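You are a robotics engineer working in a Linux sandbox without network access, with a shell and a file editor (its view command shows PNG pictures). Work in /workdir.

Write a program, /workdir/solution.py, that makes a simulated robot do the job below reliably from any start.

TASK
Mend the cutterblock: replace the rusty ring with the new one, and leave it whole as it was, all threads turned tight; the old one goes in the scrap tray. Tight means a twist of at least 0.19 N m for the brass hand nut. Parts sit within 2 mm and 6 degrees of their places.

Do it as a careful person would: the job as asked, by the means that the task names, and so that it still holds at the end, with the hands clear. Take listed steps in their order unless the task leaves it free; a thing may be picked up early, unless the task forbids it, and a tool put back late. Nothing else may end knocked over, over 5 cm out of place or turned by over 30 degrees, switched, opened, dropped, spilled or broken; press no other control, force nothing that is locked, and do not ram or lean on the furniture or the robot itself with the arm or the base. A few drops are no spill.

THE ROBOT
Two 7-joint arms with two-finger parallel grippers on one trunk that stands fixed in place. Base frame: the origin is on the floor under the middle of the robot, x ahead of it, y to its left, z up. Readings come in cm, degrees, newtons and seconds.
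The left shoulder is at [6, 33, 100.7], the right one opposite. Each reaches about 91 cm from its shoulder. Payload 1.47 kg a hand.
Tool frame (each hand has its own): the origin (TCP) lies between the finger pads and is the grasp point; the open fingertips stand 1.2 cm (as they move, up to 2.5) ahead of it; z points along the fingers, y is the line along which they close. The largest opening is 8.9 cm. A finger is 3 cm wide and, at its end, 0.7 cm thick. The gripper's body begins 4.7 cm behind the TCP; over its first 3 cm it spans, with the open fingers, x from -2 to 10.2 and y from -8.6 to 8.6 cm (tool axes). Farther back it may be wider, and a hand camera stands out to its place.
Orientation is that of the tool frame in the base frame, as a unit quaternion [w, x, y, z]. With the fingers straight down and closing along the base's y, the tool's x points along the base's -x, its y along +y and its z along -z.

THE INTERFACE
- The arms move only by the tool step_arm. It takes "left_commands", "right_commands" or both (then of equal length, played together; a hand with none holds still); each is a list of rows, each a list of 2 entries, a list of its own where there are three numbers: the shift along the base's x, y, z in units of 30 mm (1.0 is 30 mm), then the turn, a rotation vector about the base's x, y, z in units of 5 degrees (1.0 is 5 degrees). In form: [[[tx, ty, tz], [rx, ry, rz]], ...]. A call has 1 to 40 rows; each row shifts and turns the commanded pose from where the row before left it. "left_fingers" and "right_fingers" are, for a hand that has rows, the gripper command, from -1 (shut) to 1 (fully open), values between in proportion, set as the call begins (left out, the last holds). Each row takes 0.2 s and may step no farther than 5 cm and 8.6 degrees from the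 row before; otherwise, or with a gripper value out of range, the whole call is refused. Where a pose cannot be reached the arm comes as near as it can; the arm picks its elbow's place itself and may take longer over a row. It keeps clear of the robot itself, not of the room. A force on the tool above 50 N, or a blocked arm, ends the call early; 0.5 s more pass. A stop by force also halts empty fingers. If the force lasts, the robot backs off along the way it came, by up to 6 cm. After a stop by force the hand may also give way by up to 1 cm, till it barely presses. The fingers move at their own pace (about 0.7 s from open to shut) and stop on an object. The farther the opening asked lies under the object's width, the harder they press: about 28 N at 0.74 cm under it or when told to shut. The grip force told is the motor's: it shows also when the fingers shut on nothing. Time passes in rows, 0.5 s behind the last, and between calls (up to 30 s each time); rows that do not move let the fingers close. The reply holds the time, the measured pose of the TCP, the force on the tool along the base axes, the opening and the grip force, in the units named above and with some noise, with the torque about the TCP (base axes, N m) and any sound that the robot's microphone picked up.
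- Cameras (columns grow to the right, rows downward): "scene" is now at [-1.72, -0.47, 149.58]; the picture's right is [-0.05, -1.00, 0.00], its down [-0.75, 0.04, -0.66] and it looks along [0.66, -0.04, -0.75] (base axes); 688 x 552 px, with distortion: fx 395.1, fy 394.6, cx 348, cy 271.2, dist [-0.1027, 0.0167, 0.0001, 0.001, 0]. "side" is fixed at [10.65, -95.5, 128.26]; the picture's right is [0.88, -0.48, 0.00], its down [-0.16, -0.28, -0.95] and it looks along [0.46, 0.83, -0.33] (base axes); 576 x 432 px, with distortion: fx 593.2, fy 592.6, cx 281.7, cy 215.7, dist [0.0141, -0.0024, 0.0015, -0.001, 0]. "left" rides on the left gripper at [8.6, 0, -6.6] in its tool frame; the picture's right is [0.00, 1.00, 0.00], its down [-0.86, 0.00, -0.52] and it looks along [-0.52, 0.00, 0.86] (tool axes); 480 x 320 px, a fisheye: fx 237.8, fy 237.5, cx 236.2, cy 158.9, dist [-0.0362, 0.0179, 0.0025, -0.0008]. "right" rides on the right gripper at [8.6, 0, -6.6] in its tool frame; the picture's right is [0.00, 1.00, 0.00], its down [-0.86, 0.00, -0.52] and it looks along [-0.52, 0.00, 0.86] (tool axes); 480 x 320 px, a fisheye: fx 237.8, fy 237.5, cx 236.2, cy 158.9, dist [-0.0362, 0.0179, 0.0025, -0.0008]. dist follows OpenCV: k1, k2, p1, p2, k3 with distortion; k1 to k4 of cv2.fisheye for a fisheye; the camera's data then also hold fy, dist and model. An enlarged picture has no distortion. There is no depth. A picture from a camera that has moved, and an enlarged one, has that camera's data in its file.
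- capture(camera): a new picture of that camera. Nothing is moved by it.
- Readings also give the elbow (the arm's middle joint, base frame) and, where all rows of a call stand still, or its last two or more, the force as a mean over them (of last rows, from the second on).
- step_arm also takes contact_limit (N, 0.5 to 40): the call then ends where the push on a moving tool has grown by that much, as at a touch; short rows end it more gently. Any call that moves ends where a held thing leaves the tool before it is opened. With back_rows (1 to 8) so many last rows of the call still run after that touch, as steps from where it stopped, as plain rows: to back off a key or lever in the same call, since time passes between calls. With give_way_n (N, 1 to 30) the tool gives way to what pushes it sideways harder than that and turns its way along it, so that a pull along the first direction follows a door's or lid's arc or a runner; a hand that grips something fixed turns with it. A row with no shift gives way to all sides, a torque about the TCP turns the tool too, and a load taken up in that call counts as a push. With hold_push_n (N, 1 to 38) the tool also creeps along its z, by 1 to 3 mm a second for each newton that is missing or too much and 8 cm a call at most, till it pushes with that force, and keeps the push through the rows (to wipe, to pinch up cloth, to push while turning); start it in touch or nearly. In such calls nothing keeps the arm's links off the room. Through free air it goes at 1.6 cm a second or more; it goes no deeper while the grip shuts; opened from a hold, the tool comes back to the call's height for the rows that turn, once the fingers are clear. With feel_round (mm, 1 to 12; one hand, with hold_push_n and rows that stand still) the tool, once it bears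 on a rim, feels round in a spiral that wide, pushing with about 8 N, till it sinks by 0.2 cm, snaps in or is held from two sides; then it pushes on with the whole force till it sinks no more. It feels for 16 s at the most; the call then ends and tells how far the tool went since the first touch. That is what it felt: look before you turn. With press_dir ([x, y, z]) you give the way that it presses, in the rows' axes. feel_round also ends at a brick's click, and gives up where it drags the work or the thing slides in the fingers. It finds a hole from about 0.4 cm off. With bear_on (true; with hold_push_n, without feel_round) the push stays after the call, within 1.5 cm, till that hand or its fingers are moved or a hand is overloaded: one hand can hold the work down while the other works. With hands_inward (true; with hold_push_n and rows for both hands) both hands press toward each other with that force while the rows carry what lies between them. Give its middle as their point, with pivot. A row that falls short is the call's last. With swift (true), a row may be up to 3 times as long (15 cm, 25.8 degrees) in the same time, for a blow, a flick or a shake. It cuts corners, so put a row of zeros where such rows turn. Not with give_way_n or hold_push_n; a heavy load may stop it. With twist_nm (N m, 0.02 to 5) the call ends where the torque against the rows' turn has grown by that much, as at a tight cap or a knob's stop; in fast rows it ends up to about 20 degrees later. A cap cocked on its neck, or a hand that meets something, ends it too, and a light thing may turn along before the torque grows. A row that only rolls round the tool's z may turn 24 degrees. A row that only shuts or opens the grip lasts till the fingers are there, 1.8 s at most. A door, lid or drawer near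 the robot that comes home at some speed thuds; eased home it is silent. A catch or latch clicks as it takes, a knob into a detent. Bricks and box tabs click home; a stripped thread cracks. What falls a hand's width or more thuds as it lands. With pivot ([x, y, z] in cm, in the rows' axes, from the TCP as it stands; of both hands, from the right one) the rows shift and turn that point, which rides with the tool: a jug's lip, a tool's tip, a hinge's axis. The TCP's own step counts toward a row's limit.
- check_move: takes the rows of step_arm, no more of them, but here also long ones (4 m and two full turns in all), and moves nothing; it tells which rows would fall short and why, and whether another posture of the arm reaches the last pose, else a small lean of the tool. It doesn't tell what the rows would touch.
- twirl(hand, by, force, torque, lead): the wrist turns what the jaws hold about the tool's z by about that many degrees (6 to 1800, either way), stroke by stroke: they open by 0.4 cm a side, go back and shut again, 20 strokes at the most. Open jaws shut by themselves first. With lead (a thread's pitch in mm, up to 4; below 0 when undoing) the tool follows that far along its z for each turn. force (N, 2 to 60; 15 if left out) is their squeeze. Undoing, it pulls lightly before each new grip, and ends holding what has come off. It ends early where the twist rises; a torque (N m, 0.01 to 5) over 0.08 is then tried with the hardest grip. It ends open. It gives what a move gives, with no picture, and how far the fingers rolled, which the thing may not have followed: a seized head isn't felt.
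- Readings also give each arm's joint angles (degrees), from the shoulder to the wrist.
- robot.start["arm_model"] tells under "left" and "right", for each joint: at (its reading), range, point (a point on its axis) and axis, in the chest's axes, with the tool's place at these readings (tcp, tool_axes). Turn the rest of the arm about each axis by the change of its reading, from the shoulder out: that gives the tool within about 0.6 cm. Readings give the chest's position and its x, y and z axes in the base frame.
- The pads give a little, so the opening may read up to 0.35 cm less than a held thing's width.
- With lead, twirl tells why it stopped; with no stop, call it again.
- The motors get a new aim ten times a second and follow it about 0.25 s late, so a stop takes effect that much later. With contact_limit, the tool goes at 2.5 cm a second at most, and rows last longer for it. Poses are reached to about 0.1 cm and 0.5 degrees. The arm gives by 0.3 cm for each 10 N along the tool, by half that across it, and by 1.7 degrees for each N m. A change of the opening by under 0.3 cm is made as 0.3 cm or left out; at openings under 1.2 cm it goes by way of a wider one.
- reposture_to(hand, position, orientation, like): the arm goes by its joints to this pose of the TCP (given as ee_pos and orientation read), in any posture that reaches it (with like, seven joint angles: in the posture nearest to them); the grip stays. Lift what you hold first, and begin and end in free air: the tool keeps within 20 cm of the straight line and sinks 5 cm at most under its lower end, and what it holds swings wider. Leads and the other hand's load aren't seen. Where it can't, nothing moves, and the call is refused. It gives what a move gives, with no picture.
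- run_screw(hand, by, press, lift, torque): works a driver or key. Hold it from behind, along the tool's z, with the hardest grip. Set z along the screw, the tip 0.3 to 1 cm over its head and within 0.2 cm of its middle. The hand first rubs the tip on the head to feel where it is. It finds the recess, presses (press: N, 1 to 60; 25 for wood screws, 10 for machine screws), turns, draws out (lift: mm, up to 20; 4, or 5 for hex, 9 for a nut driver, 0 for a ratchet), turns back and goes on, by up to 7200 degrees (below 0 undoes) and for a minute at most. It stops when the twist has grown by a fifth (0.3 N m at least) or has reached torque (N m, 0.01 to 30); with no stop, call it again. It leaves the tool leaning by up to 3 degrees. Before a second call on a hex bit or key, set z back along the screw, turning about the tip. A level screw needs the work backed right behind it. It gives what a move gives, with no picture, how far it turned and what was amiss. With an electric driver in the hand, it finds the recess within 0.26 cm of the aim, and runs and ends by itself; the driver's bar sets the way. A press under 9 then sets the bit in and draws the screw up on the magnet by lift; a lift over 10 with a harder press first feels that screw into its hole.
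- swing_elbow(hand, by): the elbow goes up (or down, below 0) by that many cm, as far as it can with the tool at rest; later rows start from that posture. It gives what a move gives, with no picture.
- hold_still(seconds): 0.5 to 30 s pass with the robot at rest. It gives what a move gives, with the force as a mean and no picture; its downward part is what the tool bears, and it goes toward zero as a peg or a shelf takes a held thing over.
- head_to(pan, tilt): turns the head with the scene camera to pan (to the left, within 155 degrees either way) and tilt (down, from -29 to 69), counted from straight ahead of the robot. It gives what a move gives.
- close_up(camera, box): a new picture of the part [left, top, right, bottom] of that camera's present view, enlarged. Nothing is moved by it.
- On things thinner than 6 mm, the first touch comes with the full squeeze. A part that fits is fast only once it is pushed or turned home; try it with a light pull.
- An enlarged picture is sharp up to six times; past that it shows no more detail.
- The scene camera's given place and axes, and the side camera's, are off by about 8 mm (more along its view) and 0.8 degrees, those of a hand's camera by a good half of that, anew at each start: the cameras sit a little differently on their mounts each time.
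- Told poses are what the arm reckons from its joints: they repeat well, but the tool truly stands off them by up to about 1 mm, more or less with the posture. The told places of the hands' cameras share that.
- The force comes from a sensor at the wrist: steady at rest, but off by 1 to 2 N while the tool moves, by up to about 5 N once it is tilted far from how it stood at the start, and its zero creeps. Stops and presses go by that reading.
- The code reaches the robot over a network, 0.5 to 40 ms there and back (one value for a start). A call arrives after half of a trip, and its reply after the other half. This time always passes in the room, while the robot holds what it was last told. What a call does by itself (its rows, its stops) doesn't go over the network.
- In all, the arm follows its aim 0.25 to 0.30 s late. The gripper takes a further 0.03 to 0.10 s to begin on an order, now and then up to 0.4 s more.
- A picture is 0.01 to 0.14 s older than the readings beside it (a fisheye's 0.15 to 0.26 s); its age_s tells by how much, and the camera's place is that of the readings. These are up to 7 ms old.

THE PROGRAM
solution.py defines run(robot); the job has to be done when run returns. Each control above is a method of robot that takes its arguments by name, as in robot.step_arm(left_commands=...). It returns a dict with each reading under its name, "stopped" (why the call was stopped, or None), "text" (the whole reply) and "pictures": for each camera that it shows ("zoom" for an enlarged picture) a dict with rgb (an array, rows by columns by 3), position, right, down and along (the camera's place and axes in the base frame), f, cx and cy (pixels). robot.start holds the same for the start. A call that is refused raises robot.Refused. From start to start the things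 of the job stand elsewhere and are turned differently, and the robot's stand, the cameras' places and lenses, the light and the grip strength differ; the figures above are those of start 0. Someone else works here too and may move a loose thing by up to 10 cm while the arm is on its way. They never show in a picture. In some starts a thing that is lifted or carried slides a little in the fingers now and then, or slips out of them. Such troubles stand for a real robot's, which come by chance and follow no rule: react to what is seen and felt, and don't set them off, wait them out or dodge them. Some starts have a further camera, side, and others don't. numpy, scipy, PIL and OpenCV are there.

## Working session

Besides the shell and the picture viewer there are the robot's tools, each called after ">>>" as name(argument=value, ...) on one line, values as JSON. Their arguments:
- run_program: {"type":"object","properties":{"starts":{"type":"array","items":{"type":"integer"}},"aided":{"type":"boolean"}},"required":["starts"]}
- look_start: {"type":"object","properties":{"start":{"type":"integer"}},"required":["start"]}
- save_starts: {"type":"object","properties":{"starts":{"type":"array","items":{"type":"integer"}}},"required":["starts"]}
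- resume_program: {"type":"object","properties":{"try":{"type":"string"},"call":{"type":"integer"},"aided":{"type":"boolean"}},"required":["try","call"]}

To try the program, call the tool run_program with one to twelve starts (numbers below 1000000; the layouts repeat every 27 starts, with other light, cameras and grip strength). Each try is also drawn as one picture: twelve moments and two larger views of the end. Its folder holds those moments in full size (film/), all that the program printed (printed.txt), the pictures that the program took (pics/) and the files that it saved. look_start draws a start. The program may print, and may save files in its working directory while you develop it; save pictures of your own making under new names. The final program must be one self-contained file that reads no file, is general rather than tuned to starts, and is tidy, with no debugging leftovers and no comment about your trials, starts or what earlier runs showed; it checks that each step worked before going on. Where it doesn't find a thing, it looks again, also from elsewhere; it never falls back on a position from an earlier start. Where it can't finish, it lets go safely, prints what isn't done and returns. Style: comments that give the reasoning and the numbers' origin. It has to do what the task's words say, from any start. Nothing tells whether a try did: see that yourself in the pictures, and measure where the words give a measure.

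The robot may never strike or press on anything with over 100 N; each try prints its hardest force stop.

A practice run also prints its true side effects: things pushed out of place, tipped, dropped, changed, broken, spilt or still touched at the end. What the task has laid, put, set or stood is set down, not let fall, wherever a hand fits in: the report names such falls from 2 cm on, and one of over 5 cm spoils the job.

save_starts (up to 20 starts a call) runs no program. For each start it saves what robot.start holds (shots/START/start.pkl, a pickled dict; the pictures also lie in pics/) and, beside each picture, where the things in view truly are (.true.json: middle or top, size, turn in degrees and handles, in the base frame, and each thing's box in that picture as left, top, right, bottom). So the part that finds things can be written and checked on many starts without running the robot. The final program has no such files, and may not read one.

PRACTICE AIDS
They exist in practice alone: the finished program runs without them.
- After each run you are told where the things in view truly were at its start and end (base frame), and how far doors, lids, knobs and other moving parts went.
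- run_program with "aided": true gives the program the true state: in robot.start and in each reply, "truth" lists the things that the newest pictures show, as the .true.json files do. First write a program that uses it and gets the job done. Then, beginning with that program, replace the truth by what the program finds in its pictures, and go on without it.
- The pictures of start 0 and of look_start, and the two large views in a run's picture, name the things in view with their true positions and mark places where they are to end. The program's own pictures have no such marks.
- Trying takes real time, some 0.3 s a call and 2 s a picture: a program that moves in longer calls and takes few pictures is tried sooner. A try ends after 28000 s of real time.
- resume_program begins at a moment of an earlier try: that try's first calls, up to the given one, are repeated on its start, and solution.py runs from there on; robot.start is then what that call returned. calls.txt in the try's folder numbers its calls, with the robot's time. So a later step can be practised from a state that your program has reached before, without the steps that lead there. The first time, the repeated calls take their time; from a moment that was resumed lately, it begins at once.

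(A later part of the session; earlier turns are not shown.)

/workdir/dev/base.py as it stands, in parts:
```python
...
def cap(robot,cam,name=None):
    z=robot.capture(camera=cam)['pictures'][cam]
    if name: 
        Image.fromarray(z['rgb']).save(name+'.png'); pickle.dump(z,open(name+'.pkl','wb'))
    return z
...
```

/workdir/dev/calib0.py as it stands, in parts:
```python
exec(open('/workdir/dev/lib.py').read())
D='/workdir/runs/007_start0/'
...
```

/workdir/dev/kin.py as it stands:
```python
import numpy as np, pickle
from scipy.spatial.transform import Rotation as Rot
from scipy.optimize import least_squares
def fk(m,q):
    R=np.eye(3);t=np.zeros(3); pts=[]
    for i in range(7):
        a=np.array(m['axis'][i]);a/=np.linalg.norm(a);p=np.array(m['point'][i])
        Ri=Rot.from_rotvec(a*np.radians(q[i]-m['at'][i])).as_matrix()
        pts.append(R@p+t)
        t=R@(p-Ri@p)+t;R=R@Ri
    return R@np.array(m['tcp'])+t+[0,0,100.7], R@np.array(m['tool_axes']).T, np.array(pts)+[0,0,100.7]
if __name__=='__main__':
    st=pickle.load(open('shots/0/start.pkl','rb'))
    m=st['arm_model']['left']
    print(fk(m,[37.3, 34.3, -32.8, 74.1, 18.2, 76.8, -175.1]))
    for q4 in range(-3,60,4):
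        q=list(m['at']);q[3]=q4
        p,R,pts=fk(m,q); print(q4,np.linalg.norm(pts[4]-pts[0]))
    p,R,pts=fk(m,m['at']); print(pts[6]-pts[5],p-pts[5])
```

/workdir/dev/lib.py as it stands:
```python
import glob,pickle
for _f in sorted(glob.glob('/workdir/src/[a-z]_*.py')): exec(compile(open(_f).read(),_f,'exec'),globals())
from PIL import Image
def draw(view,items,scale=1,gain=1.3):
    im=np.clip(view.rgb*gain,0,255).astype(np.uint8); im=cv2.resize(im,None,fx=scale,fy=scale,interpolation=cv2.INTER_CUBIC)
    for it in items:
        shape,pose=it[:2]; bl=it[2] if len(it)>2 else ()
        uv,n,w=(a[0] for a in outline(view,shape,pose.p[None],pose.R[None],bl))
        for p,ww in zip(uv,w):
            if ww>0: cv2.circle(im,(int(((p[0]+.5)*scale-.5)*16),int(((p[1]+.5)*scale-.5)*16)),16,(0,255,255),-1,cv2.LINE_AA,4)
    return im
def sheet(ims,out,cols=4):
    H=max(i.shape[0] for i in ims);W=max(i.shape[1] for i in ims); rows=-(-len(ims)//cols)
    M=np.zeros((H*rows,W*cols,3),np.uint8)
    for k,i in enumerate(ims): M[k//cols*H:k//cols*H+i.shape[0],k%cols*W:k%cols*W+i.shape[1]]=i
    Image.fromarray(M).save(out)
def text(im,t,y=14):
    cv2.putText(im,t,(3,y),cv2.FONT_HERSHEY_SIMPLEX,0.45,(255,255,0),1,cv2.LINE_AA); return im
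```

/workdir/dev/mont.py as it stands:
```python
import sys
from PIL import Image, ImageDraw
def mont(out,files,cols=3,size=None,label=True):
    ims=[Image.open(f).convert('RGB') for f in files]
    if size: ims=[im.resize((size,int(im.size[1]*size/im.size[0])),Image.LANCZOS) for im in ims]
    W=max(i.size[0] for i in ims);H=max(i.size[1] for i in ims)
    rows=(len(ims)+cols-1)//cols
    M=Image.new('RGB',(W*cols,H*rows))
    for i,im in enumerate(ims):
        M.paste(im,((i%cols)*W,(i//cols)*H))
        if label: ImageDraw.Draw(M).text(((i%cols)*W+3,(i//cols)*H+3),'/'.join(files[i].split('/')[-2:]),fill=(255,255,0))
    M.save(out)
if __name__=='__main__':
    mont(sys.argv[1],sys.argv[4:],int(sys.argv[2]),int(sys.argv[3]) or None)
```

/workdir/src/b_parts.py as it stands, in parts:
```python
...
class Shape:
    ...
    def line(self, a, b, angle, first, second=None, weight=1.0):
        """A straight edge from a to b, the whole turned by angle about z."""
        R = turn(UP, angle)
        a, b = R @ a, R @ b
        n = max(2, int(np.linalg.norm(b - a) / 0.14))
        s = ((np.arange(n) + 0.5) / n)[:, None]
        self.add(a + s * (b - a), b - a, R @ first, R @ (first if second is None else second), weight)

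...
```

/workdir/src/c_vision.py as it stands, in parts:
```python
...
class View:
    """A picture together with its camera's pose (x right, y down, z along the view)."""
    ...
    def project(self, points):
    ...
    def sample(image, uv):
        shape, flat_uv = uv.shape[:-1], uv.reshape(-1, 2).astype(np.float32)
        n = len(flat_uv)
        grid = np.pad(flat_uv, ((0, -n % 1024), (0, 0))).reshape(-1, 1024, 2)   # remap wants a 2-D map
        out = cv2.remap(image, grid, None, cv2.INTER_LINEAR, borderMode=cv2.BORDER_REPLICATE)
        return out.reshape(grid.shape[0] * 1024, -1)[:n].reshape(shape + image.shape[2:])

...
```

>>> run_program(starts=[3,10,16,12,21,25], aided=true)

```text
start 3: the program crashed; ended at 5 s after 3 calls; force stops 0; side effects: none; picture: runs/011_start3/film.png
truly, at the start (base frame, cm): ring middle [74.5, 27.0, 77.1], turned -70.0 degrees; ring middle [74.5, 27.0, 78.5], turned -50.0 degrees; ring middle [74.5, 27.0, 79.9], turned -30.0 degrees; ring middle [74.5, 27.0, 81.3], turned -10.0 degrees; ring middle [60.5, 10.8, 74.9], turned 100.0 degrees; ring middle [74.5, 27.0, 84.1], turned 30.0 degrees; top collar middle [74.5, 27.0, 85.2], turned 50.0 degrees; guide bearing middle [74.5, 27.0, 86.5], turned -90.0 degrees; brass hand nut middle [74.5, 27.0, 88.1], turned -90.0 degrees; rusty ring middle [74.5, 27.0, 82.7], turned 10.0 degrees; scrap tray top [77.3, -3.0, 74.4], turned -110.0 degrees; scrap tray middle [77.3, -3.0, 75.2], turned -110.0 degrees
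truly, at the end (base frame, cm): ring middle [74.5, 27.0, 77.1], turned -70.0 degrees; ring middle [74.5, 27.0, 78.5], turned -50.0 degrees; ring middle [74.5, 27.0, 79.9], turned -30.0 degrees; ring middle [74.5, 27.0, 81.3], turned -10.0 degrees; ring middle [60.5, 10.8, 74.9], turned 100.0 degrees; ring middle [74.5, 27.0, 84.1], turned 30.0 degrees; top collar middle [74.5, 27.0, 85.2], turned 50.0 degrees; guide bearing middle [74.5, 27.0, 86.5], turned -90.0 degrees; brass hand nut middle [74.5, 27.0, 88.1], turned -90.0 degrees; rusty ring middle [74.5, 27.0, 82.7], turned 10.0 degrees; scrap tray top [77.3, -3.0, 74.4], turned -110.0 degrees
parked t 3.5 pos [29.93, 49.95, 108.02] cmd [ 29.93  49.95 108.02] q [-0.001, -0.5, 0.866, -0.001] F [0.1, -0.1, 0.0] T [0.02, 0.02, 0.01] w 8.89 g 0.0 J [17.9, -47.0, -33.5, 128.6, -23.6, 93.1, -127.6] stop None
[25.01, -41.97, 108.05]
dict_keys(['stopped', 'text', 'time_s', 'left_ee_pos', 'left_orientation', 'left_ft_force', 'left_wrist_torque', 'left_gripper_width', 'left_grasp_force', 'left_joint angles', 'left_elbow', 'right_ee_pos', 'right_orientation', 'right_ft_force', 'right_wrist_torque', 'right_gripper_width', 'right_grasp_force', 'right_joint angles', 'right_elbow', 'chest position', 'chest axes', 'head pan, tilt', 'truth', 'pictures']) 4.6 []
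Traceback (most recent call last):
  File "solution.py", line 80, in run
    rep=robot.capture(camera='scene'); pic=rep['pictures']['scene']; T=rep['truth']; save('scene',pic,rep,T)
                                                                                     ~~~~^^^^^^^^^^^^^^^^^^^
  File "solution.py", line 69, in save
    d=dict(pic); d['tool']=(np.array(rep['left_ee_pos']),R_of(rep['left_orientation'])); d['truth']=extra
                                     ~~~^^^^^^^^^^^^^^^
KeyError: 'left_ee_pos'

start 10: the program crashed; ended at 4 s after 3 calls; force stops 0; side effects: none; picture: runs/011_start10/film.png
truly, at the start (base frame, cm): ring middle [69.5, 22.0, 77.1], turned -70.0 degrees; ring middle [69.5, 22.0, 78.5], turned -50.0 degrees; ring middle [69.5, 22.0, 79.9], turned -30.0 degrees; ring middle [69.5, 22.0, 81.3], turned -10.0 degrees; ring middle [82.1, 8.6, 74.9], turned -108.0 degrees; ring middle [69.5, 22.0, 84.1], turned 30.0 degrees; top collar middle [69.5, 22.0, 85.2], turned 50.0 degrees; guide bearing middle [69.5, 22.0, 86.5], turned -90.0 degrees; brass hand nut middle [69.5, 22.0, 88.1], turned -90.0 degrees; rusty ring middle [69.5, 22.0, 82.7], turned 10.0 degrees; scrap tray top [66.3, 2.9, 74.4], turned -99.0 degrees
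truly, at the end (base frame, cm): ring middle [69.5, 22.0, 77.1], turned -70.0 degrees; ring middle [69.5, 22.0, 78.5], turned -50.0 degrees; ring middle [69.5, 22.0, 79.9], turned -30.0 degrees; ring middle [69.5, 22.0, 81.3], turned -10.0 degrees; ring middle [82.1, 8.6, 74.9], turned -108.0 degrees; ring middle [69.5, 22.0, 84.1], turned 30.0 degrees; top collar middle [69.5, 22.0, 85.2], turned 50.0 degrees; guide bearing middle [69.5, 22.0, 86.5], turned -90.0 degrees; brass hand nut middle [69.5, 22.0, 88.1], turned -90.0 degrees; rusty ring middle [69.5, 22.0, 82.7], turned 10.0 degrees; scrap tray top [66.3, 2.9, 74.4], turned -99.0 degrees; grooved post middle [58.5, -50.5, 82.3], turned -90.0 degrees; grooved post middle [58.5, -55.5, 82.3], turned 0.0 degrees
parked t 2.8 pos [29.96, 50.01, 107.97] cmd [ 29.96  50.01 107.97] q [0.001, -0.5, 0.866, -0.001] F [0.4, -0.4, 0.2] T [0.05, 0.05, 0.0] w 8.87 g 0.1 J [47.4, -65.9, -41.5, 126.0, -39.6, 108.2, -107.0] stop None
[24.92, -41.95, 107.97]
dict_keys(['stopped', 'text', 'time_s', 'left_ee_pos', 'left_orientation', 'left_ft_force', 'left_wrist_torque', 'left_gripper_width', 'left_grasp_force', 'left_joint angles', 'left_elbow', 'right_ee_pos', 'right_orientation', 'right_ft_force', 'right_wrist_torque', 'right_gripper_width', 'right_grasp_force', 'right_joint angles', 'right_elbow', 'chest position', 'chest axes', 'head pan, tilt', 'truth', 'pictures']) 3.8 []
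Traceback (most recent call last):
  File "solution.py", line 80, in run
    rep=robot.capture(camera='scene'); pic=rep['pictures']['scene']; T=rep['truth']; save('scene',pic,rep,T)
                                                                                     ~~~~^^^^^^^^^^^^^^^^^^^
  File "solution.py", line 69, in save
    d=dict(pic); d['tool']=(np.array(rep['left_ee_pos']),R_of(rep['left_orientation'])); d['truth']=extra
                                     ~~~^^^^^^^^^^^^^^^
KeyError: 'left_ee_pos'

start 16: the program crashed; ended at 3 s after 3 calls; force stops 0; side effects: none; picture: runs/011_start16/film.png
truly, at the start (base frame, cm): ring middle [69.5, 7.0, 77.1], turned -70.0 degrees; ring middle [69.5, 7.0, 78.5], turned -50.0 degrees; ring middle [69.5, 7.0, 79.9], turned -30.0 degrees; ring middle [69.5, 7.0, 81.3], turned -10.0 degrees; ring middle [75.8, -6.1, 74.9], turned 172.0 degrees; ring middle [69.5, 7.0, 84.1], turned 30.0 degrees; top collar middle [69.5, 7.0, 85.2], turned 50.0 degrees; guide bearing middle [69.5, 7.0, 86.5], turned -90.0 degrees; brass hand nut middle [69.5, 7.0, 88.1], turned -90.0 degrees; rusty ring middle [69.5, 7.0, 82.7], turned 10.0 degrees; scrap tray top [60.5, -12.7, 74.4], turned -165.0 degrees; scrap tray middle [60.5, -12.7, 75.2], turned -165.0 degrees; setting stand middle [69.5, 7.0, 81.2], turned -90.0 degrees
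truly, at the end (base frame, cm): ring middle [69.5, 7.0, 77.1], turned -70.0 degrees; ring middle [69.5, 7.0, 78.5], turned -50.0 degrees; ring middle [69.5, 7.0, 79.9], turned -30.0 degrees; ring middle [69.5, 7.0, 81.3], turned -10.0 degrees; ring middle [75.8, -6.1, 74.9], turned 172.0 degrees; ring middle [69.5, 7.0, 84.1], turned 30.0 degrees; top collar middle [69.5, 7.0, 85.2], turned 50.0 degrees; guide bearing middle [69.5, 7.0, 86.5], turned -90.0 degrees; brass hand nut middle [69.5, 7.0, 88.1], turned -90.0 degrees; rusty ring middle [69.5, 7.0, 82.7], turned 10.0 degrees; scrap tray top [60.5, -12.7, 74.4], turned -165.0 degrees
parked t 2.1 pos [34.89, 37.03, 107.17] cmd [ 34.89  37.03 107.17] q [0.002, -0.275, 0.961, -0.004] F [-1.0, 0.4, -1.4] T [-0.06, -0.1, 0.02] w 8.88 g 0.0 J [54.3, -53.5, -37.6, 130.0, -29.4, 95.6, -121.8] stop stopped in row 7 (left hand): the arm was blocked (forearm on something outside); the commanded pose is now the measured one
[30.48, -28.88, 108.37]
dict_keys(['stopped', 'text', 'time_s', 'left_ee_pos', 'left_orientation', 'left_ft_force', 'left_wrist_torque', 'left_gripper_width', 'left_grasp_force', 'left_joint angles', 'left_elbow', 'right_ee_pos', 'right_orientation', 'right_ft_force', 'right_wrist_torque', 'right_gripper_width', 'right_grasp_force', 'right_joint angles', 'right_elbow', 'the left forearm leant on something, up to 25 N', 'chest position', 'chest axes', 'head pan, tilt', 'stops so far', 'truth', 'pictures']) 3.3 []
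Traceback (most recent call last):
  File "solution.py", line 80, in run
    rep=robot.capture(camera='scene'); pic=rep['pictures']['scene']; T=rep['truth']; save('scene',pic,rep,T)
                                                                                     ~~~~^^^^^^^^^^^^^^^^^^^
  File "solution.py", line 69, in save
    d=dict(pic); d['tool']=(np.array(rep['left_ee_pos']),R_of(rep['left_orientation'])); d['truth']=extra
                                     ~~~^^^^^^^^^^^^^^^
KeyError: 'left_ee_pos'

start 12: the program crashed; ended at 4 s after 3 calls; force stops 0; side effects: none; picture: runs/011_start12/film.png
truly, at the start (base frame, cm): ring middle [69.5, 27.0, 77.1], turned -70.0 degrees; ring middle [69.5, 27.0, 78.5], turned -50.0 degrees; ring middle [69.5, 27.0, 79.9], turned -30.0 degrees; ring middle [69.5, 27.0, 81.3], turned -10.0 degrees; ring middle [55.5, 21.5, 74.9], turned -46.0 degrees; ring middle [69.5, 27.0, 84.1], turned 30.0 degrees; top collar middle [69.5, 27.0, 85.2], turned 50.0 degrees; guide bearing middle [69.5, 27.0, 86.5], turned -90.0 degrees; brass hand nut middle [69.5, 27.0, 88.1], turned -90.0 degrees; rusty ring middle [69.5, 27.0, 82.7], turned 10.0 degrees; scrap tray top [64.9, -2.0, 74.4], turned -69.0 degrees; setting stand middle [69.5, 27.0, 81.2], turned -90.0 degrees
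truly, at the end (base frame, cm): ring middle [69.5, 27.0, 77.1], turned -70.0 degrees; ring middle [69.5, 27.0, 78.5], turned -50.0 degrees; ring middle [69.5, 27.0, 79.9], turned -30.0 degrees; ring middle [69.5, 27.0, 81.3], turned -10.0 degrees; ring middle [55.5, 21.5, 74.9], turned -46.0 degrees; ring middle [69.5, 27.0, 84.1], turned 30.0 degrees; top collar middle [69.5, 27.0, 85.2], turned 50.0 degrees; guide bearing middle [69.5, 27.0, 86.5], turned -90.0 degrees; brass hand nut middle [69.5, 27.0, 88.1], turned -90.0 degrees; rusty ring middle [69.5, 27.0, 82.7], turned 10.0 degrees; scrap tray top [64.9, -2.0, 74.4], turned -69.0 degrees; grooved post middle [58.5, -45.5, 82.3], turned -90.0 degrees; grooved post middle [58.5, -50.5, 82.3], turned 0.0 degrees; grooved post middle [58.5, -55.5, 82.3], turned 90.0 degrees
parked t 2.9 pos [29.96, 49.94, 107.98] cmd [ 29.96  49.94 107.98] q [0.001, -0.5, 0.866, -0.001] F [-0.2, 0.0, -0.1] T [0.0, -0.02, 0.0] w 8.88 g 0.0 J [-90.9, -48.4, 34.4, 128.8, 25.1, 93.7, 175.3] stop None
[24.94, -42.07, 108.03]
dict_keys(['stopped', 'text', 'time_s', 'left_ee_pos', 'left_orientation', 'left_ft_force', 'left_wrist_torque', 'left_gripper_width', 'left_grasp_force', 'left_joint angles', 'left_elbow', 'right_ee_pos', 'right_orientation', 'right_ft_force', 'right_wrist_torque', 'right_gripper_width', 'right_grasp_force', 'right_joint angles', 'right_elbow', 'chest position', 'chest axes', 'head pan, tilt', 'truth', 'pictures']) 4.0 []
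Traceback (most recent call last):
  File "solution.py", line 80, in run
    rep=robot.capture(camera='scene'); pic=rep['pictures']['scene']; T=rep['truth']; save('scene',pic,rep,T)
                                                                                     ~~~~^^^^^^^^^^^^^^^^^^^
  File "solution.py", line 69, in save
    d=dict(pic); d['tool']=(np.array(rep['left_ee_pos']),R_of(rep['left_orientation'])); d['truth']=extra
                                     ~~~^^^^^^^^^^^^^^^
KeyError: 'left_ee_pos'

start 21: the program crashed; ended at 4 s after 3 calls; force stops 0; side effects: none; picture: runs/011_start21/film.png
truly, at the start (base frame, cm): ring middle [69.5, 22.0, 77.1], turned -70.0 degrees; ring middle [69.5, 22.0, 78.5], turned -50.0 degrees; ring middle [69.5, 22.0, 79.9], turned -30.0 degrees; ring middle [69.5, 22.0, 81.3], turned -10.0 degrees; ring middle [55.7, -1.5, 74.9], turned -89.0 degrees; ring middle [69.5, 22.0, 84.1], turned 30.0 degrees; top collar middle [69.5, 22.0, 85.2], turned 50.0 degrees; guide bearing middle [69.5, 22.0, 86.5], turned -90.0 degrees; brass hand nut middle [69.5, 22.0, 88.1], turned -90.0 degrees; rusty ring middle [69.5, 22.0, 82.7], turned 10.0 degrees; scrap tray top [69.2, 0.2, 74.4], turned -17.0 degrees; scrap tray middle [69.2, 0.2, 75.2], turned -17.0 degrees; setting stand middle [69.5, 22.0, 81.2], turned -90.0 degrees
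truly, at the end (base frame, cm): ring middle [69.5, 22.0, 77.1], turned -70.0 degrees; ring middle [69.5, 22.0, 78.5], turned -50.0 degrees; ring middle [69.5, 22.0, 79.9], turned -30.0 degrees; ring middle [69.5, 22.0, 81.3], turned -10.0 degrees; ring middle [55.7, -1.5, 74.9], turned -89.0 degrees; ring middle [69.5, 22.0, 84.1], turned 30.0 degrees; top collar middle [69.5, 22.0, 85.2], turned 50.0 degrees; guide bearing middle [69.5, 22.0, 86.5], turned -90.0 degrees; brass hand nut middle [69.5, 22.0, 88.1], turned -90.0 degrees; rusty ring middle [69.5, 22.0, 82.7], turned 10.0 degrees; scrap tray top [69.2, 0.2, 74.4], turned -17.0 degrees; grooved post middle [58.5, -50.5, 82.3], turned -90.0 degrees; grooved post middle [58.5, -55.5, 82.3], turned 0.0 degrees
parked t 2.8 pos [29.9, 50.0, 107.97] cmd [ 29.9   50.   107.97] q [0.001, -0.502, 0.865, -0.002] F [0.1, 0.2, 0.0] T [-0.04, 0.02, 0.0] w 8.87 g 0.1 J [17.9, -47.5, -33.5, 129.0, -23.9, 92.8, -127.3] stop None
[24.95, -42.03, 108.01]
dict_keys(['stopped', 'text', 'time_s', 'left_ee_pos', 'left_orientation', 'left_ft_force', 'left_wrist_torque', 'left_gripper_width', 'left_grasp_force', 'left_joint angles', 'left_elbow', 'right_ee_pos', 'right_orientation', 'right_ft_force', 'right_wrist_torque', 'right_gripper_width', 'right_grasp_force', 'right_joint angles', 'right_elbow', 'chest position', 'chest axes', 'head pan, tilt', 'truth', 'pictures']) 3.9 []
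Traceback (most recent call last):
  File "solution.py", line 80, in run
    rep=robot.capture(camera='scene'); pic=rep['pictures']['scene']; T=rep['truth']; save('scene',pic,rep,T)
                                                                                     ~~~~^^^^^^^^^^^^^^^^^^^
  File "solution.py", line 69, in save
    d=dict(pic); d['tool']=(np.array(rep['left_ee_pos']),R_of(rep['left_orientation'])); d['truth']=extra
                                     ~~~^^^^^^^^^^^^^^^
KeyError: 'left_ee_pos'

start 25: the program crashed; ended at 4 s after 3 calls; force stops 0; side effects: none; picture: runs/011_start25/film.png
truly, at the start (base frame, cm): ring middle [74.5, 22.0, 77.1], turned -70.0 degrees; ring middle [74.5, 22.0, 78.5], turned -50.0 degrees; ring middle [74.5, 22.0, 79.9], turned -30.0 degrees; ring middle [74.5, 22.0, 81.3], turned -10.0 degrees; ring middle [70.7, 6.6, 74.9], turned 125.0 degrees; ring middle [74.5, 22.0, 84.1], turned 30.0 degrees; top collar middle [74.5, 22.0, 85.2], turned 50.0 degrees; guide bearing middle [74.5, 22.0, 86.5], turned -90.0 degrees; brass hand nut middle [74.5, 22.0, 88.1], turned -90.0 degrees; rusty ring middle [74.5, 22.0, 82.7], turned 10.0 degrees; scrap tray top [81.3, -8.2, 74.4], turned -83.0 degrees
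truly, at the end (base frame, cm): ring middle [74.5, 22.0, 77.1], turned -70.0 degrees; ring middle [74.5, 22.0, 78.5], turned -50.0 degrees; ring middle [74.5, 22.0, 79.9], turned -30.0 degrees; ring middle [74.5, 22.0, 81.3], turned -10.0 degrees; ring middle [70.7, 6.6, 74.9], turned 125.0 degrees; ring middle [74.5, 22.0, 84.1], turned 30.0 degrees; top collar middle [74.5, 22.0, 85.2], turned 50.0 degrees; guide bearing middle [74.5, 22.0, 86.5], turned -90.0 degrees; brass hand nut middle [74.5, 22.0, 88.1], turned -90.0 degrees; rusty ring middle [74.5, 22.0, 82.7], turned 10.0 degrees; scrap tray top [81.3, -8.2, 74.4], turned -83.0 degrees
parked t 3.0 pos [29.96, 50.02, 108.02] cmd [ 29.96  50.02 108.02] q [0.0, -0.499, 0.866, 0.0] F [0.1, 0.0, -0.1] T [0.0, 0.01, 0.0] w 8.88 g 0.2 J [42.6, -62.2, -41.1, 126.5, -37.0, 105.0, -110.6] stop None
[24.97, -41.99, 107.92]
dict_keys(['stopped', 'text', 'time_s', 'left_ee_pos', 'left_orientation', 'left_ft_force', 'left_wrist_torque', 'left_gripper_width', 'left_grasp_force', 'left_joint angles', 'left_elbow', 'right_ee_pos', 'right_orientation', 'right_ft_force', 'right_wrist_torque', 'right_gripper_width', 'right_grasp_force', 'right_joint angles', 'right_elbow', 'chest position', 'chest axes', 'head pan, tilt', 'truth', 'pictures']) 4.2 []
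Traceback (most recent call last):
  File "solution.py", line 80, in run
    rep=robot.capture(camera='scene'); pic=rep['pictures']['scene']; T=rep['truth']; save('scene',pic,rep,T)
                                                                                     ~~~~^^^^^^^^^^^^^^^^^^^
  File "solution.py", line 69, in save
    d=dict(pic); d['tool']=(np.array(rep['left_ee_pos']),R_of(rep['left_orientation'])); d['truth']=extra
                                     ~~~^^^^^^^^^^^^^^^
KeyError: 'left_ee_pos'
```

```bash
ls /workdir/runs
```

```text
003_start0
004_start0
005_start0
006_start0
007_start0
008_start0
009_start0
010_start0
011_start10
011_start12
011_start16
011_start21
011_start25
011_start3
```

View /workdir/runs/011_start16/film.png

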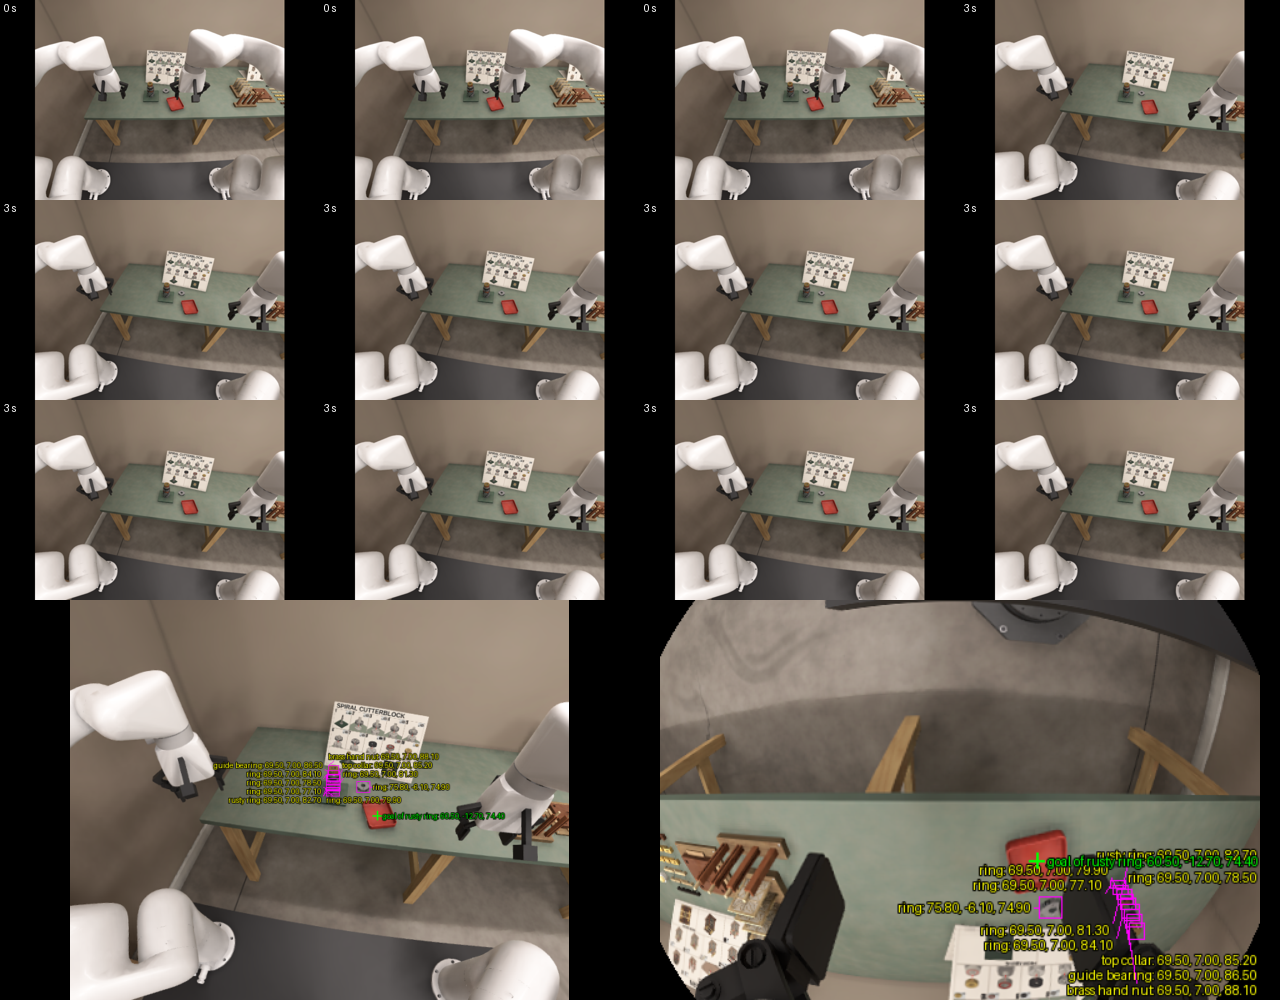

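```bash
cd /workdir && python3 -c "
import pickle
for s in range(27):
    st=pickle.load(open(f'shots/{s}/start.pkl','rb'))
    print(s,st['left_ee_pos'],st['left_orientation'],st['left_joint angles'],st['left_elbow'],'| R',st['right_joint angles'],st['right_elbow'])
"; python3 dev/mont.py pics/m.png 4 480 $(for s in 16 12 9 19 1 2 3 7 10 14 21 24; do echo shots/$s/pics/000_scene.png; done)
```

```text
0 [34.92, 17.89, 111.16] [0.0, -0.001, 1.0, 0.001] [68.8, -34.1, -28.2, 119.4, -15.4, 91.4, -135.4] [3.81, 45.59, 127.61] | R [53.2, -17.8, -14.8, 113.9, -4.5, 83.4, -140.4] [4.61, -37.09, 130.1]
1 [37.72, 26.79, 107.53] [0.001, 0.001, 1.0, -0.001] [80.2, -50.3, -43.2, 124.8, -32.0, 95.3, -134.3] [6.11, 53.41, 122.41] | R [47.3, -17.8, -10.1, 118.2, -3.1, 79.5, -141.7] [3.89, -36.6, 130.21]
2 [40.4, 22.64, 109.07] [-0.001, 0.0, 1.0, 0.0] [68.1, -31.3, -37.8, 118.3, -18.6, 87.6, -144.6] [4.6, 44.99, 127.9] | R [53.6, -18.6, -15.4, 116.6, -4.9, 81.4, -140.3] [4.41, -37.5, 130.11]
3 [39.58, 31.07, 112.32] [0.0, 0.0, 1.0, 0.0] [46.5, -32.0, -29.8, 115.7, -15.3, 92.7, -160.1] [-0.1, 43.21, 127.99] | R [6.5, 9.7, 28.6, 93.7, -4.7, 77.8, -144.2] [15.09, -29.39, 128.8]
4 [36.93, 27.95, 109.83] [-0.001, -0.001, 1.0, 0.0] [80.9, -52.0, -41.3, 121.7, -31.9, 100.4, -133.9] [6.1, 53.89, 121.91] | R [47.2, -17.9, -10.0, 115.9, -3.1, 81.6, -141.9] [3.9, -36.63, 130.2]
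5 [39.86, 23.54, 105.4] [0.0, 0.0, 1.0, 0.0] [76.4, -39.1, -44.3, 125.1, -26.2, 85.5, -138.5] [5.9, 49.0, 125.8] | R [43.8, -14.0, -5.4, 111.8, -1.3, 82.0, -141.4] [4.88, -34.71, 130.41]
6 [33.39, 20.48, 113.93] [0.0, 0.0, 1.0, 0.0] [63.3, -36.8, -24.2, 117.2, -14.3, 96.9, -138.2] [1.81, 46.21, 127.01] | R [57.9, -25.2, -20.1, 116.3, -8.4, 87.5, -140.1] [3.29, -40.71, 129.3]
7 [46.69, 35.57, 105.77] [0.0, -0.001, 1.0, 0.0] [-60.2, -22.0, 47.2, 116.0, 16.2, 79.8, 162.0] [5.51, 24.4, 129.19] | R [47.8, -16.3, -10.0, 112.8, -2.8, 83.3, -141.3] [4.51, -36.01, 130.3]
8 [36.61, 28.28, 109.91] [-0.001, 0.0, 1.0, 0.001] [80.8, -52.8, -40.9, 121.9, -32.2, 101.2, -133.8] [6.0, 54.18, 121.6] | R [55.2, -18.3, -16.7, 105.1, -5.1, 92.4, -140.9] [4.7, -37.5, 130.09]
9 [36.89, 13.16, 111.27] [0.0, 0.0, 1.0, 0.0] [63.4, -23.2, -23.6, 113.5, -9.1, 87.9, -138.2] [4.69, 40.31, 129.48] | R [58.4, -21.0, -19.6, 108.6, -6.9, 91.3, -140.0] [4.39, -38.89, 129.79]
10 [38.78, 25.3, 115.11] [0.001, -0.001, 1.0, 0.0] [86.6, -43.1, -42.6, 108.4, -28.6, 104.2, -134.8] [8.5, 50.41, 124.69] | R [40.5, -11.8, -2.7, 98.8, -0.6, 92.9, -142.2] [5.5, -33.69, 130.52]
11 [34.43, 18.67, 111.32] [0.0, 0.0, 1.0, 0.001] [68.6, -35.7, -27.9, 120.1, -15.9, 92.3, -135.3] [3.41, 46.3, 127.22] | R [53.8, -18.5, -15.6, 117.7, -4.9, 80.2, -140.2] [4.51, -37.49, 130.1]
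12 [50.29, 42.27, 104.88] [0.0, -0.002, 1.0, 0.0] [-54.6, -7.1, 40.3, 109.3, 4.7, 76.1, 164.5] [8.98, 31.3, 130.3] | R [85.0, -12.4, -39.2, 102.5, -7.9, 87.1, -133.1] [9.08, -35.61, 130.21]
13 [33.22, 20.77, 113.65] [0.0, 0.0, 1.0, 0.001] [63.3, -37.5, -24.2, 118.0, -14.6, 96.8, -138.1] [1.6, 46.5, 126.9] | R [46.7, -16.8, -9.3, 109.4, -2.6, 87.1, -142.1] [4.22, -36.11, 130.19]
14 [37.73, 26.8, 112.56] [0.0, 0.001, 1.0, 0.0] [75.8, -43.4, -39.1, 115.8, -26.1, 99.4, -139.4] [4.98, 50.51, 124.81] | R [19.6, 1.8, 10.6, 102.2, -0.4, 76.0, -149.7] [11.41, -30.01, 129.82]
15 [37.5, 27.07, 114.74] [0.0, 0.0, 1.0, -0.002] [84.1, -46.9, -40.5, 111.2, -29.3, 105.6, -134.9] [7.5, 51.91, 123.6] | R [55.9, -18.8, -17.2, 112.4, -5.5, 85.6, -140.0] [4.69, -37.7, 130.09]
16 [40.3, 22.75, 105.98] [0.0, 0.0, 1.0, 0.0] [77.1, -37.1, -44.4, 123.3, -25.1, 85.5, -138.8] [6.3, 48.08, 126.33] | R [56.8, -23.2, -19.1, 118.3, -7.5, 83.8, -140.0] [3.61, -39.79, 129.58]
17 [41.16, 30.16, 114.11] [0.0, 0.0, 1.0, -0.001] [83.4, -44.3, -46.5, 107.8, -31.4, 103.8, -141.9] [7.72, 51.2, 124.19] | R [47.3, -15.8, -9.6, 106.3, -2.6, 89.3, -141.9] [4.6, -35.8, 130.3]
18 [34.41, 35.86, 111.97] [0.0, 0.0, 1.0, 0.0] [-50.5, -42.8, 26.7, 122.7, 17.9, 96.6, 152.0] [-2.7, 18.8, 125.4] | R [37.0, -6.1, 5.1, 109.7, 0.6, 76.4, -138.0] [7.4, -31.4, 130.4]
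19 [35.45, 16.47, 112.18] [0.0, 0.0, 1.0, -0.001] [62.1, -29.2, -23.3, 116.1, -11.1, 91.0, -138.7] [3.09, 42.91, 128.59] | R [54.4, -19.6, -16.3, 111.5, -5.4, 87.4, -140.7] [4.22, -38.0, 130.02]
20 [33.44, 20.41, 112.14] [-0.001, 0.0, 1.0, 0.0] [67.2, -38.8, -26.9, 120.5, -16.4, 95.0, -135.8] [2.49, 47.52, 126.49] | R [35.9, -9.8, 3.9, 111.2, 0.6, 78.6, -140.4] [5.89, -32.61, 130.5]
21 [40.72, 28.92, 104.97] [0.0, 0.0, 1.0, 0.0] [48.3, -31.1, -32.4, 127.1, -16.3, 80.3, -157.3] [0.62, 43.3, 128.1] | R [27.0, -3.5, 4.2, 107.1, 0.2, 76.5, -148.8] [8.88, -31.1, 130.3]
22 [35.65, 29.58, 111.44] [-0.001, 0.0, 1.0, 0.002] [-54.3, -47.4, 35.4, 121.2, 25.4, 99.3, 155.8] [-2.4, 16.08, 123.7] | R [36.4, -9.3, 3.8, 113.4, 0.6, 75.8, -140.0] [6.2, -32.41, 130.51]
23 [50.45, 42.73, 107.17] [0.001, 0.0, 1.0, -0.001] [-57.3, -6.6, 42.2, 105.1, 4.6, 79.8, 163.9] [9.22, 31.52, 130.3] | R [35.6, -10.5, 3.8, 114.3, 0.7, 76.2, -140.9] [5.61, -32.81, 130.51]
24 [35.52, 16.47, 109.27] [0.0, 0.0, 1.0, 0.0] [61.1, -30.0, -23.4, 121.6, -11.5, 86.4, -138.7] [2.8, 43.19, 128.49] | R [53.3, -17.7, -14.8, 114.7, -4.5, 82.4, -140.2] [4.71, -37.09, 130.2]
25 [39.2, 24.59, 104.6] [0.001, 0.0, 1.0, 0.0] [80.9, -45.6, -46.6, 127.3, -31.4, 88.1, -134.4] [6.82, 51.79, 123.78] | R [45.5, -14.5, -7.2, 116.4, -1.8, 78.1, -141.1] [4.81, -35.11, 130.39]
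26 [37.56, 31.93, 112.52] [0.0, 0.0, 1.0, -0.001] [62.5, -42.9, -36.7, 117.1, -24.2, 98.7, -150.1] [1.0, 49.41, 125.0] | R [42.8, -12.9, -4.1, 112.7, -0.9, 80.2, -141.0] [5.2, -34.31, 130.4]
```

View /workdir/pics/m.png

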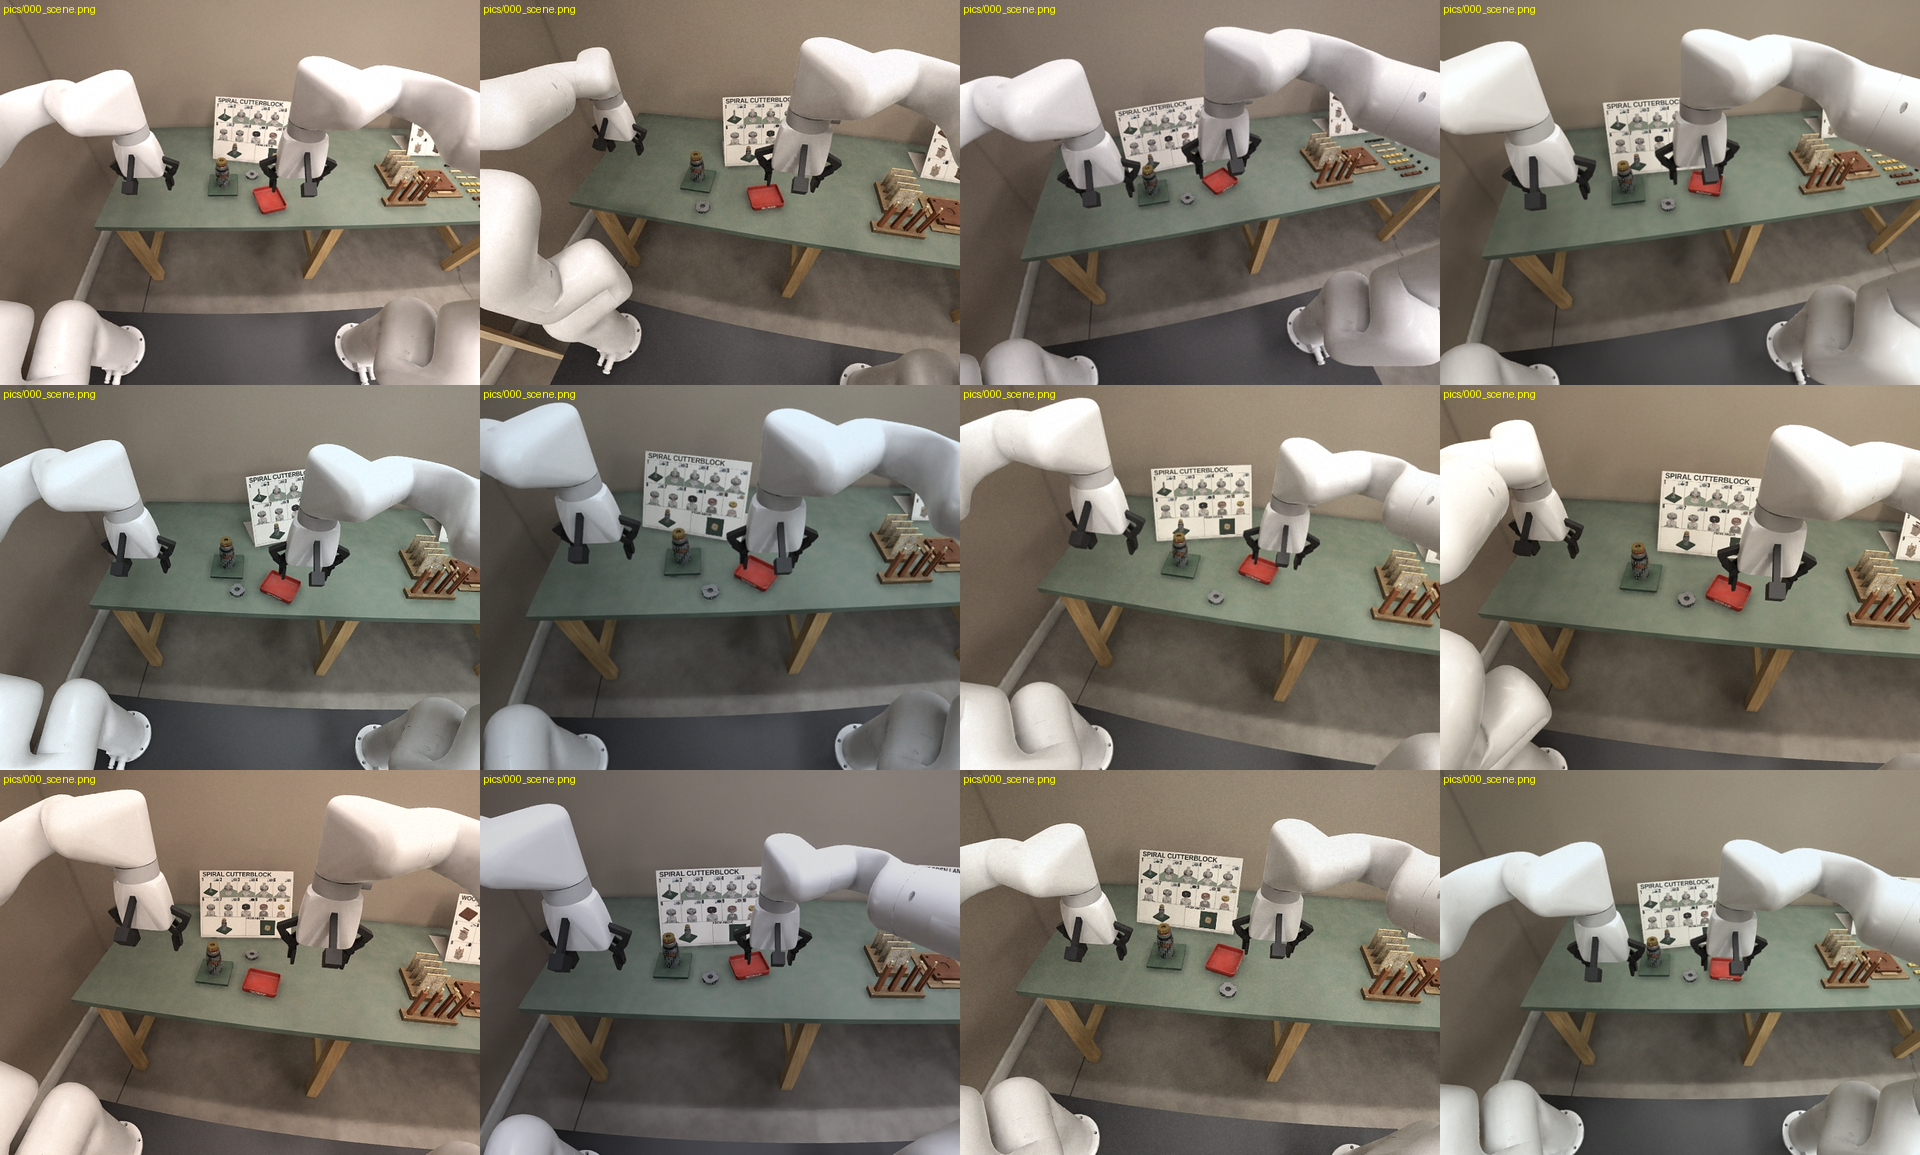

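```bash
cd /workdir && cat > /tmp/w.py <<'E'
import sys; sys.path.insert(0,'dev')
from kin import *
exec(open('/workdir/dev/lib.py').read())
np.set_printoptions(precision=1,suppress=True)
st=pickle.load(open('shots/16/start.pkl','rb')); m=st['arm_model']['left']
for q in ([54.3, -53.5, -37.6, 130.0, -29.4, 95.6, -121.8],m['at'],[47.4, -65.9, -41.5, 126.0, -39.6, 108.2, -107.0],[37.3, 34.3, -32.8, 74.1, 18.2, 76.8, -175.1]):
    print(fk(m,q)[2])
ims=[]
for s in (16,10,12,9):
    st=pickle.load(open(f'shots/{s}/start.pkl','rb')); v=View(st['pictures']['scene'])
    X,Y=np.meshgrid(np.arange(130,30,-.25),np.arange(110,10,-.25),indexing='ij')
    for z in (0,74):
        P=np.stack([X,Y,np.full_like(X,z)],-1); im=View.sample(v.rgb,v.project(P)).copy()
        for y in range(20,110,10): cv2.line(im,((110-y)*4,0),((110-y)*4,12),(255,255,0)); cv2.putText(im,str(y),((110-y)*4-8,24),0,0.35,(255,255,0))
        for x in range(40,130,10): cv2.putText(im,str(x),(0,(130-x)*4+4),0,0.35,(255,255,0))
        ims.append(text(im,f'{s} z={z}',390))
sheet(ims,'pics/m.png',4)
E
python3 /tmp/w.py
```

```text
[[  6.   33.  100.7]
 [  6.   33.  100.7]
 [ -7.7  52.1 118.1]
 [ -3.7  52.  121.5]
 [ 27.9  40.6 131.8]
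 [ 27.9  40.6 131.8]
 [ 34.8  37.2 122.1]]
[[  6.   33.  100.7]
 [  6.   33.  100.7]
 [  2.1  50.2 124.1]
 [  6.3  48.1 126.3]
 [ 34.6  27.7 130.7]
 [ 34.6  27.7 130.7]
 [ 40.3  22.7 121. ]]
[[  6.   33.  100.7]
 [  6.   33.  100.7]
 [-12.1  52.7 112.7]
 [ -8.5  53.9 116.3]
 [ 22.5  51.7 132.6]
 [ 22.5  51.7 132.6]
 [ 29.9  50.  123. ]]
[[  6.   33.  100.7]
 [  6.   33.  100.7]
 [ 19.1  23.  124.9]
 [ 23.8  23.  122.4]
 [ 58.4  17.6 121.7]
 [ 58.4  17.6 121.7]
 [ 66.   17.  112. ]]
```

View /workdir/pics/m.png

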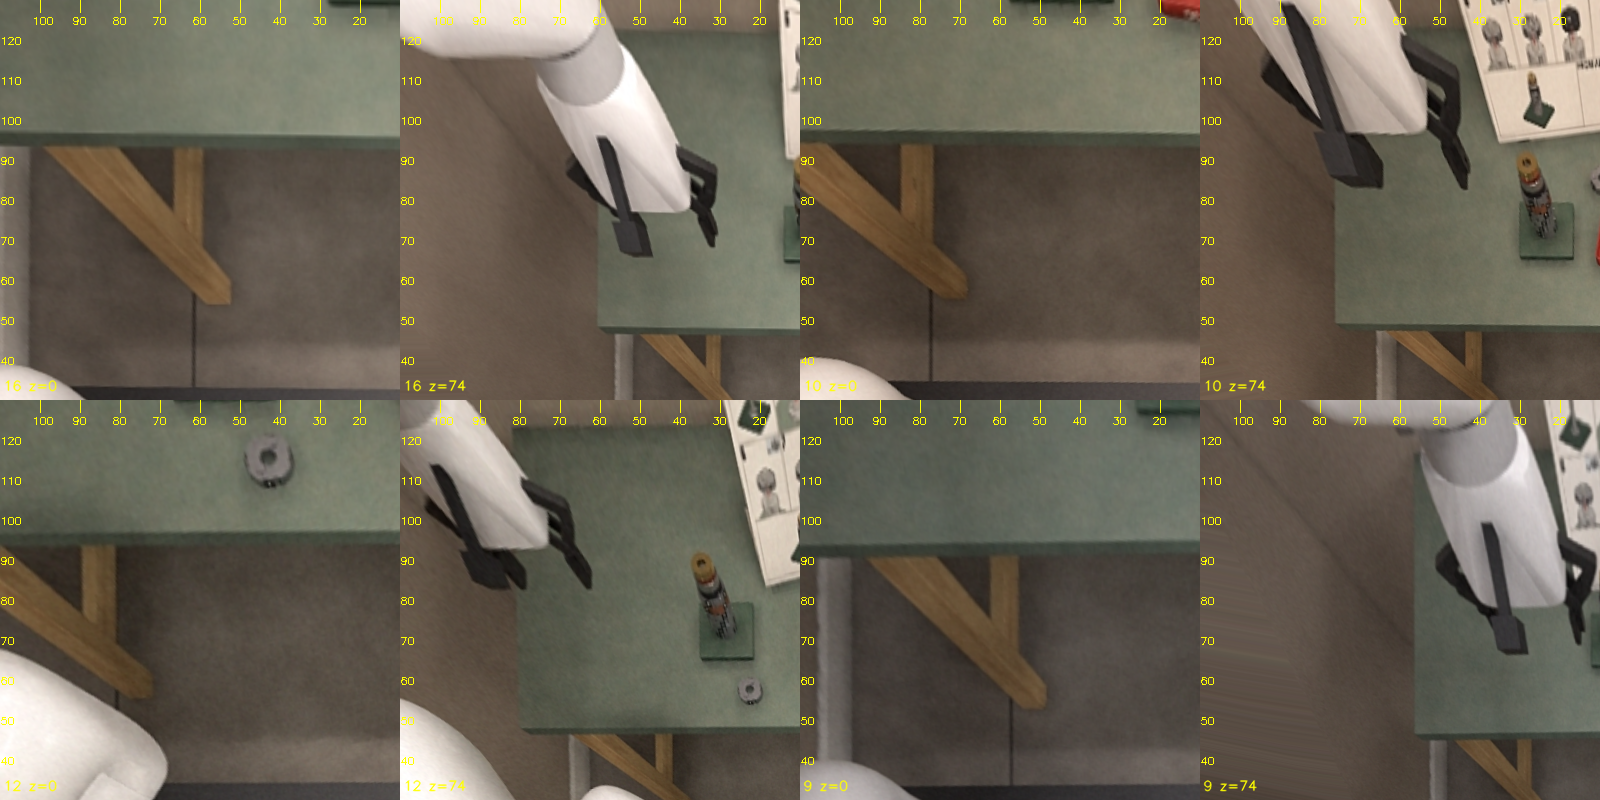

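```bash
cd /workdir && cat dev/base.py > solution.py && cat >> solution.py <<'E'
def run(robot):
    for pan,tilt in ((50,20),(95,20),(140,20),(95,55),(-95,20),(-140,30)):
        robot.head_to(pan=pan,tilt=tilt)
        cap(robot,'scene',f'p{pan}_{tilt}')
E
```

```text
(no output)
```

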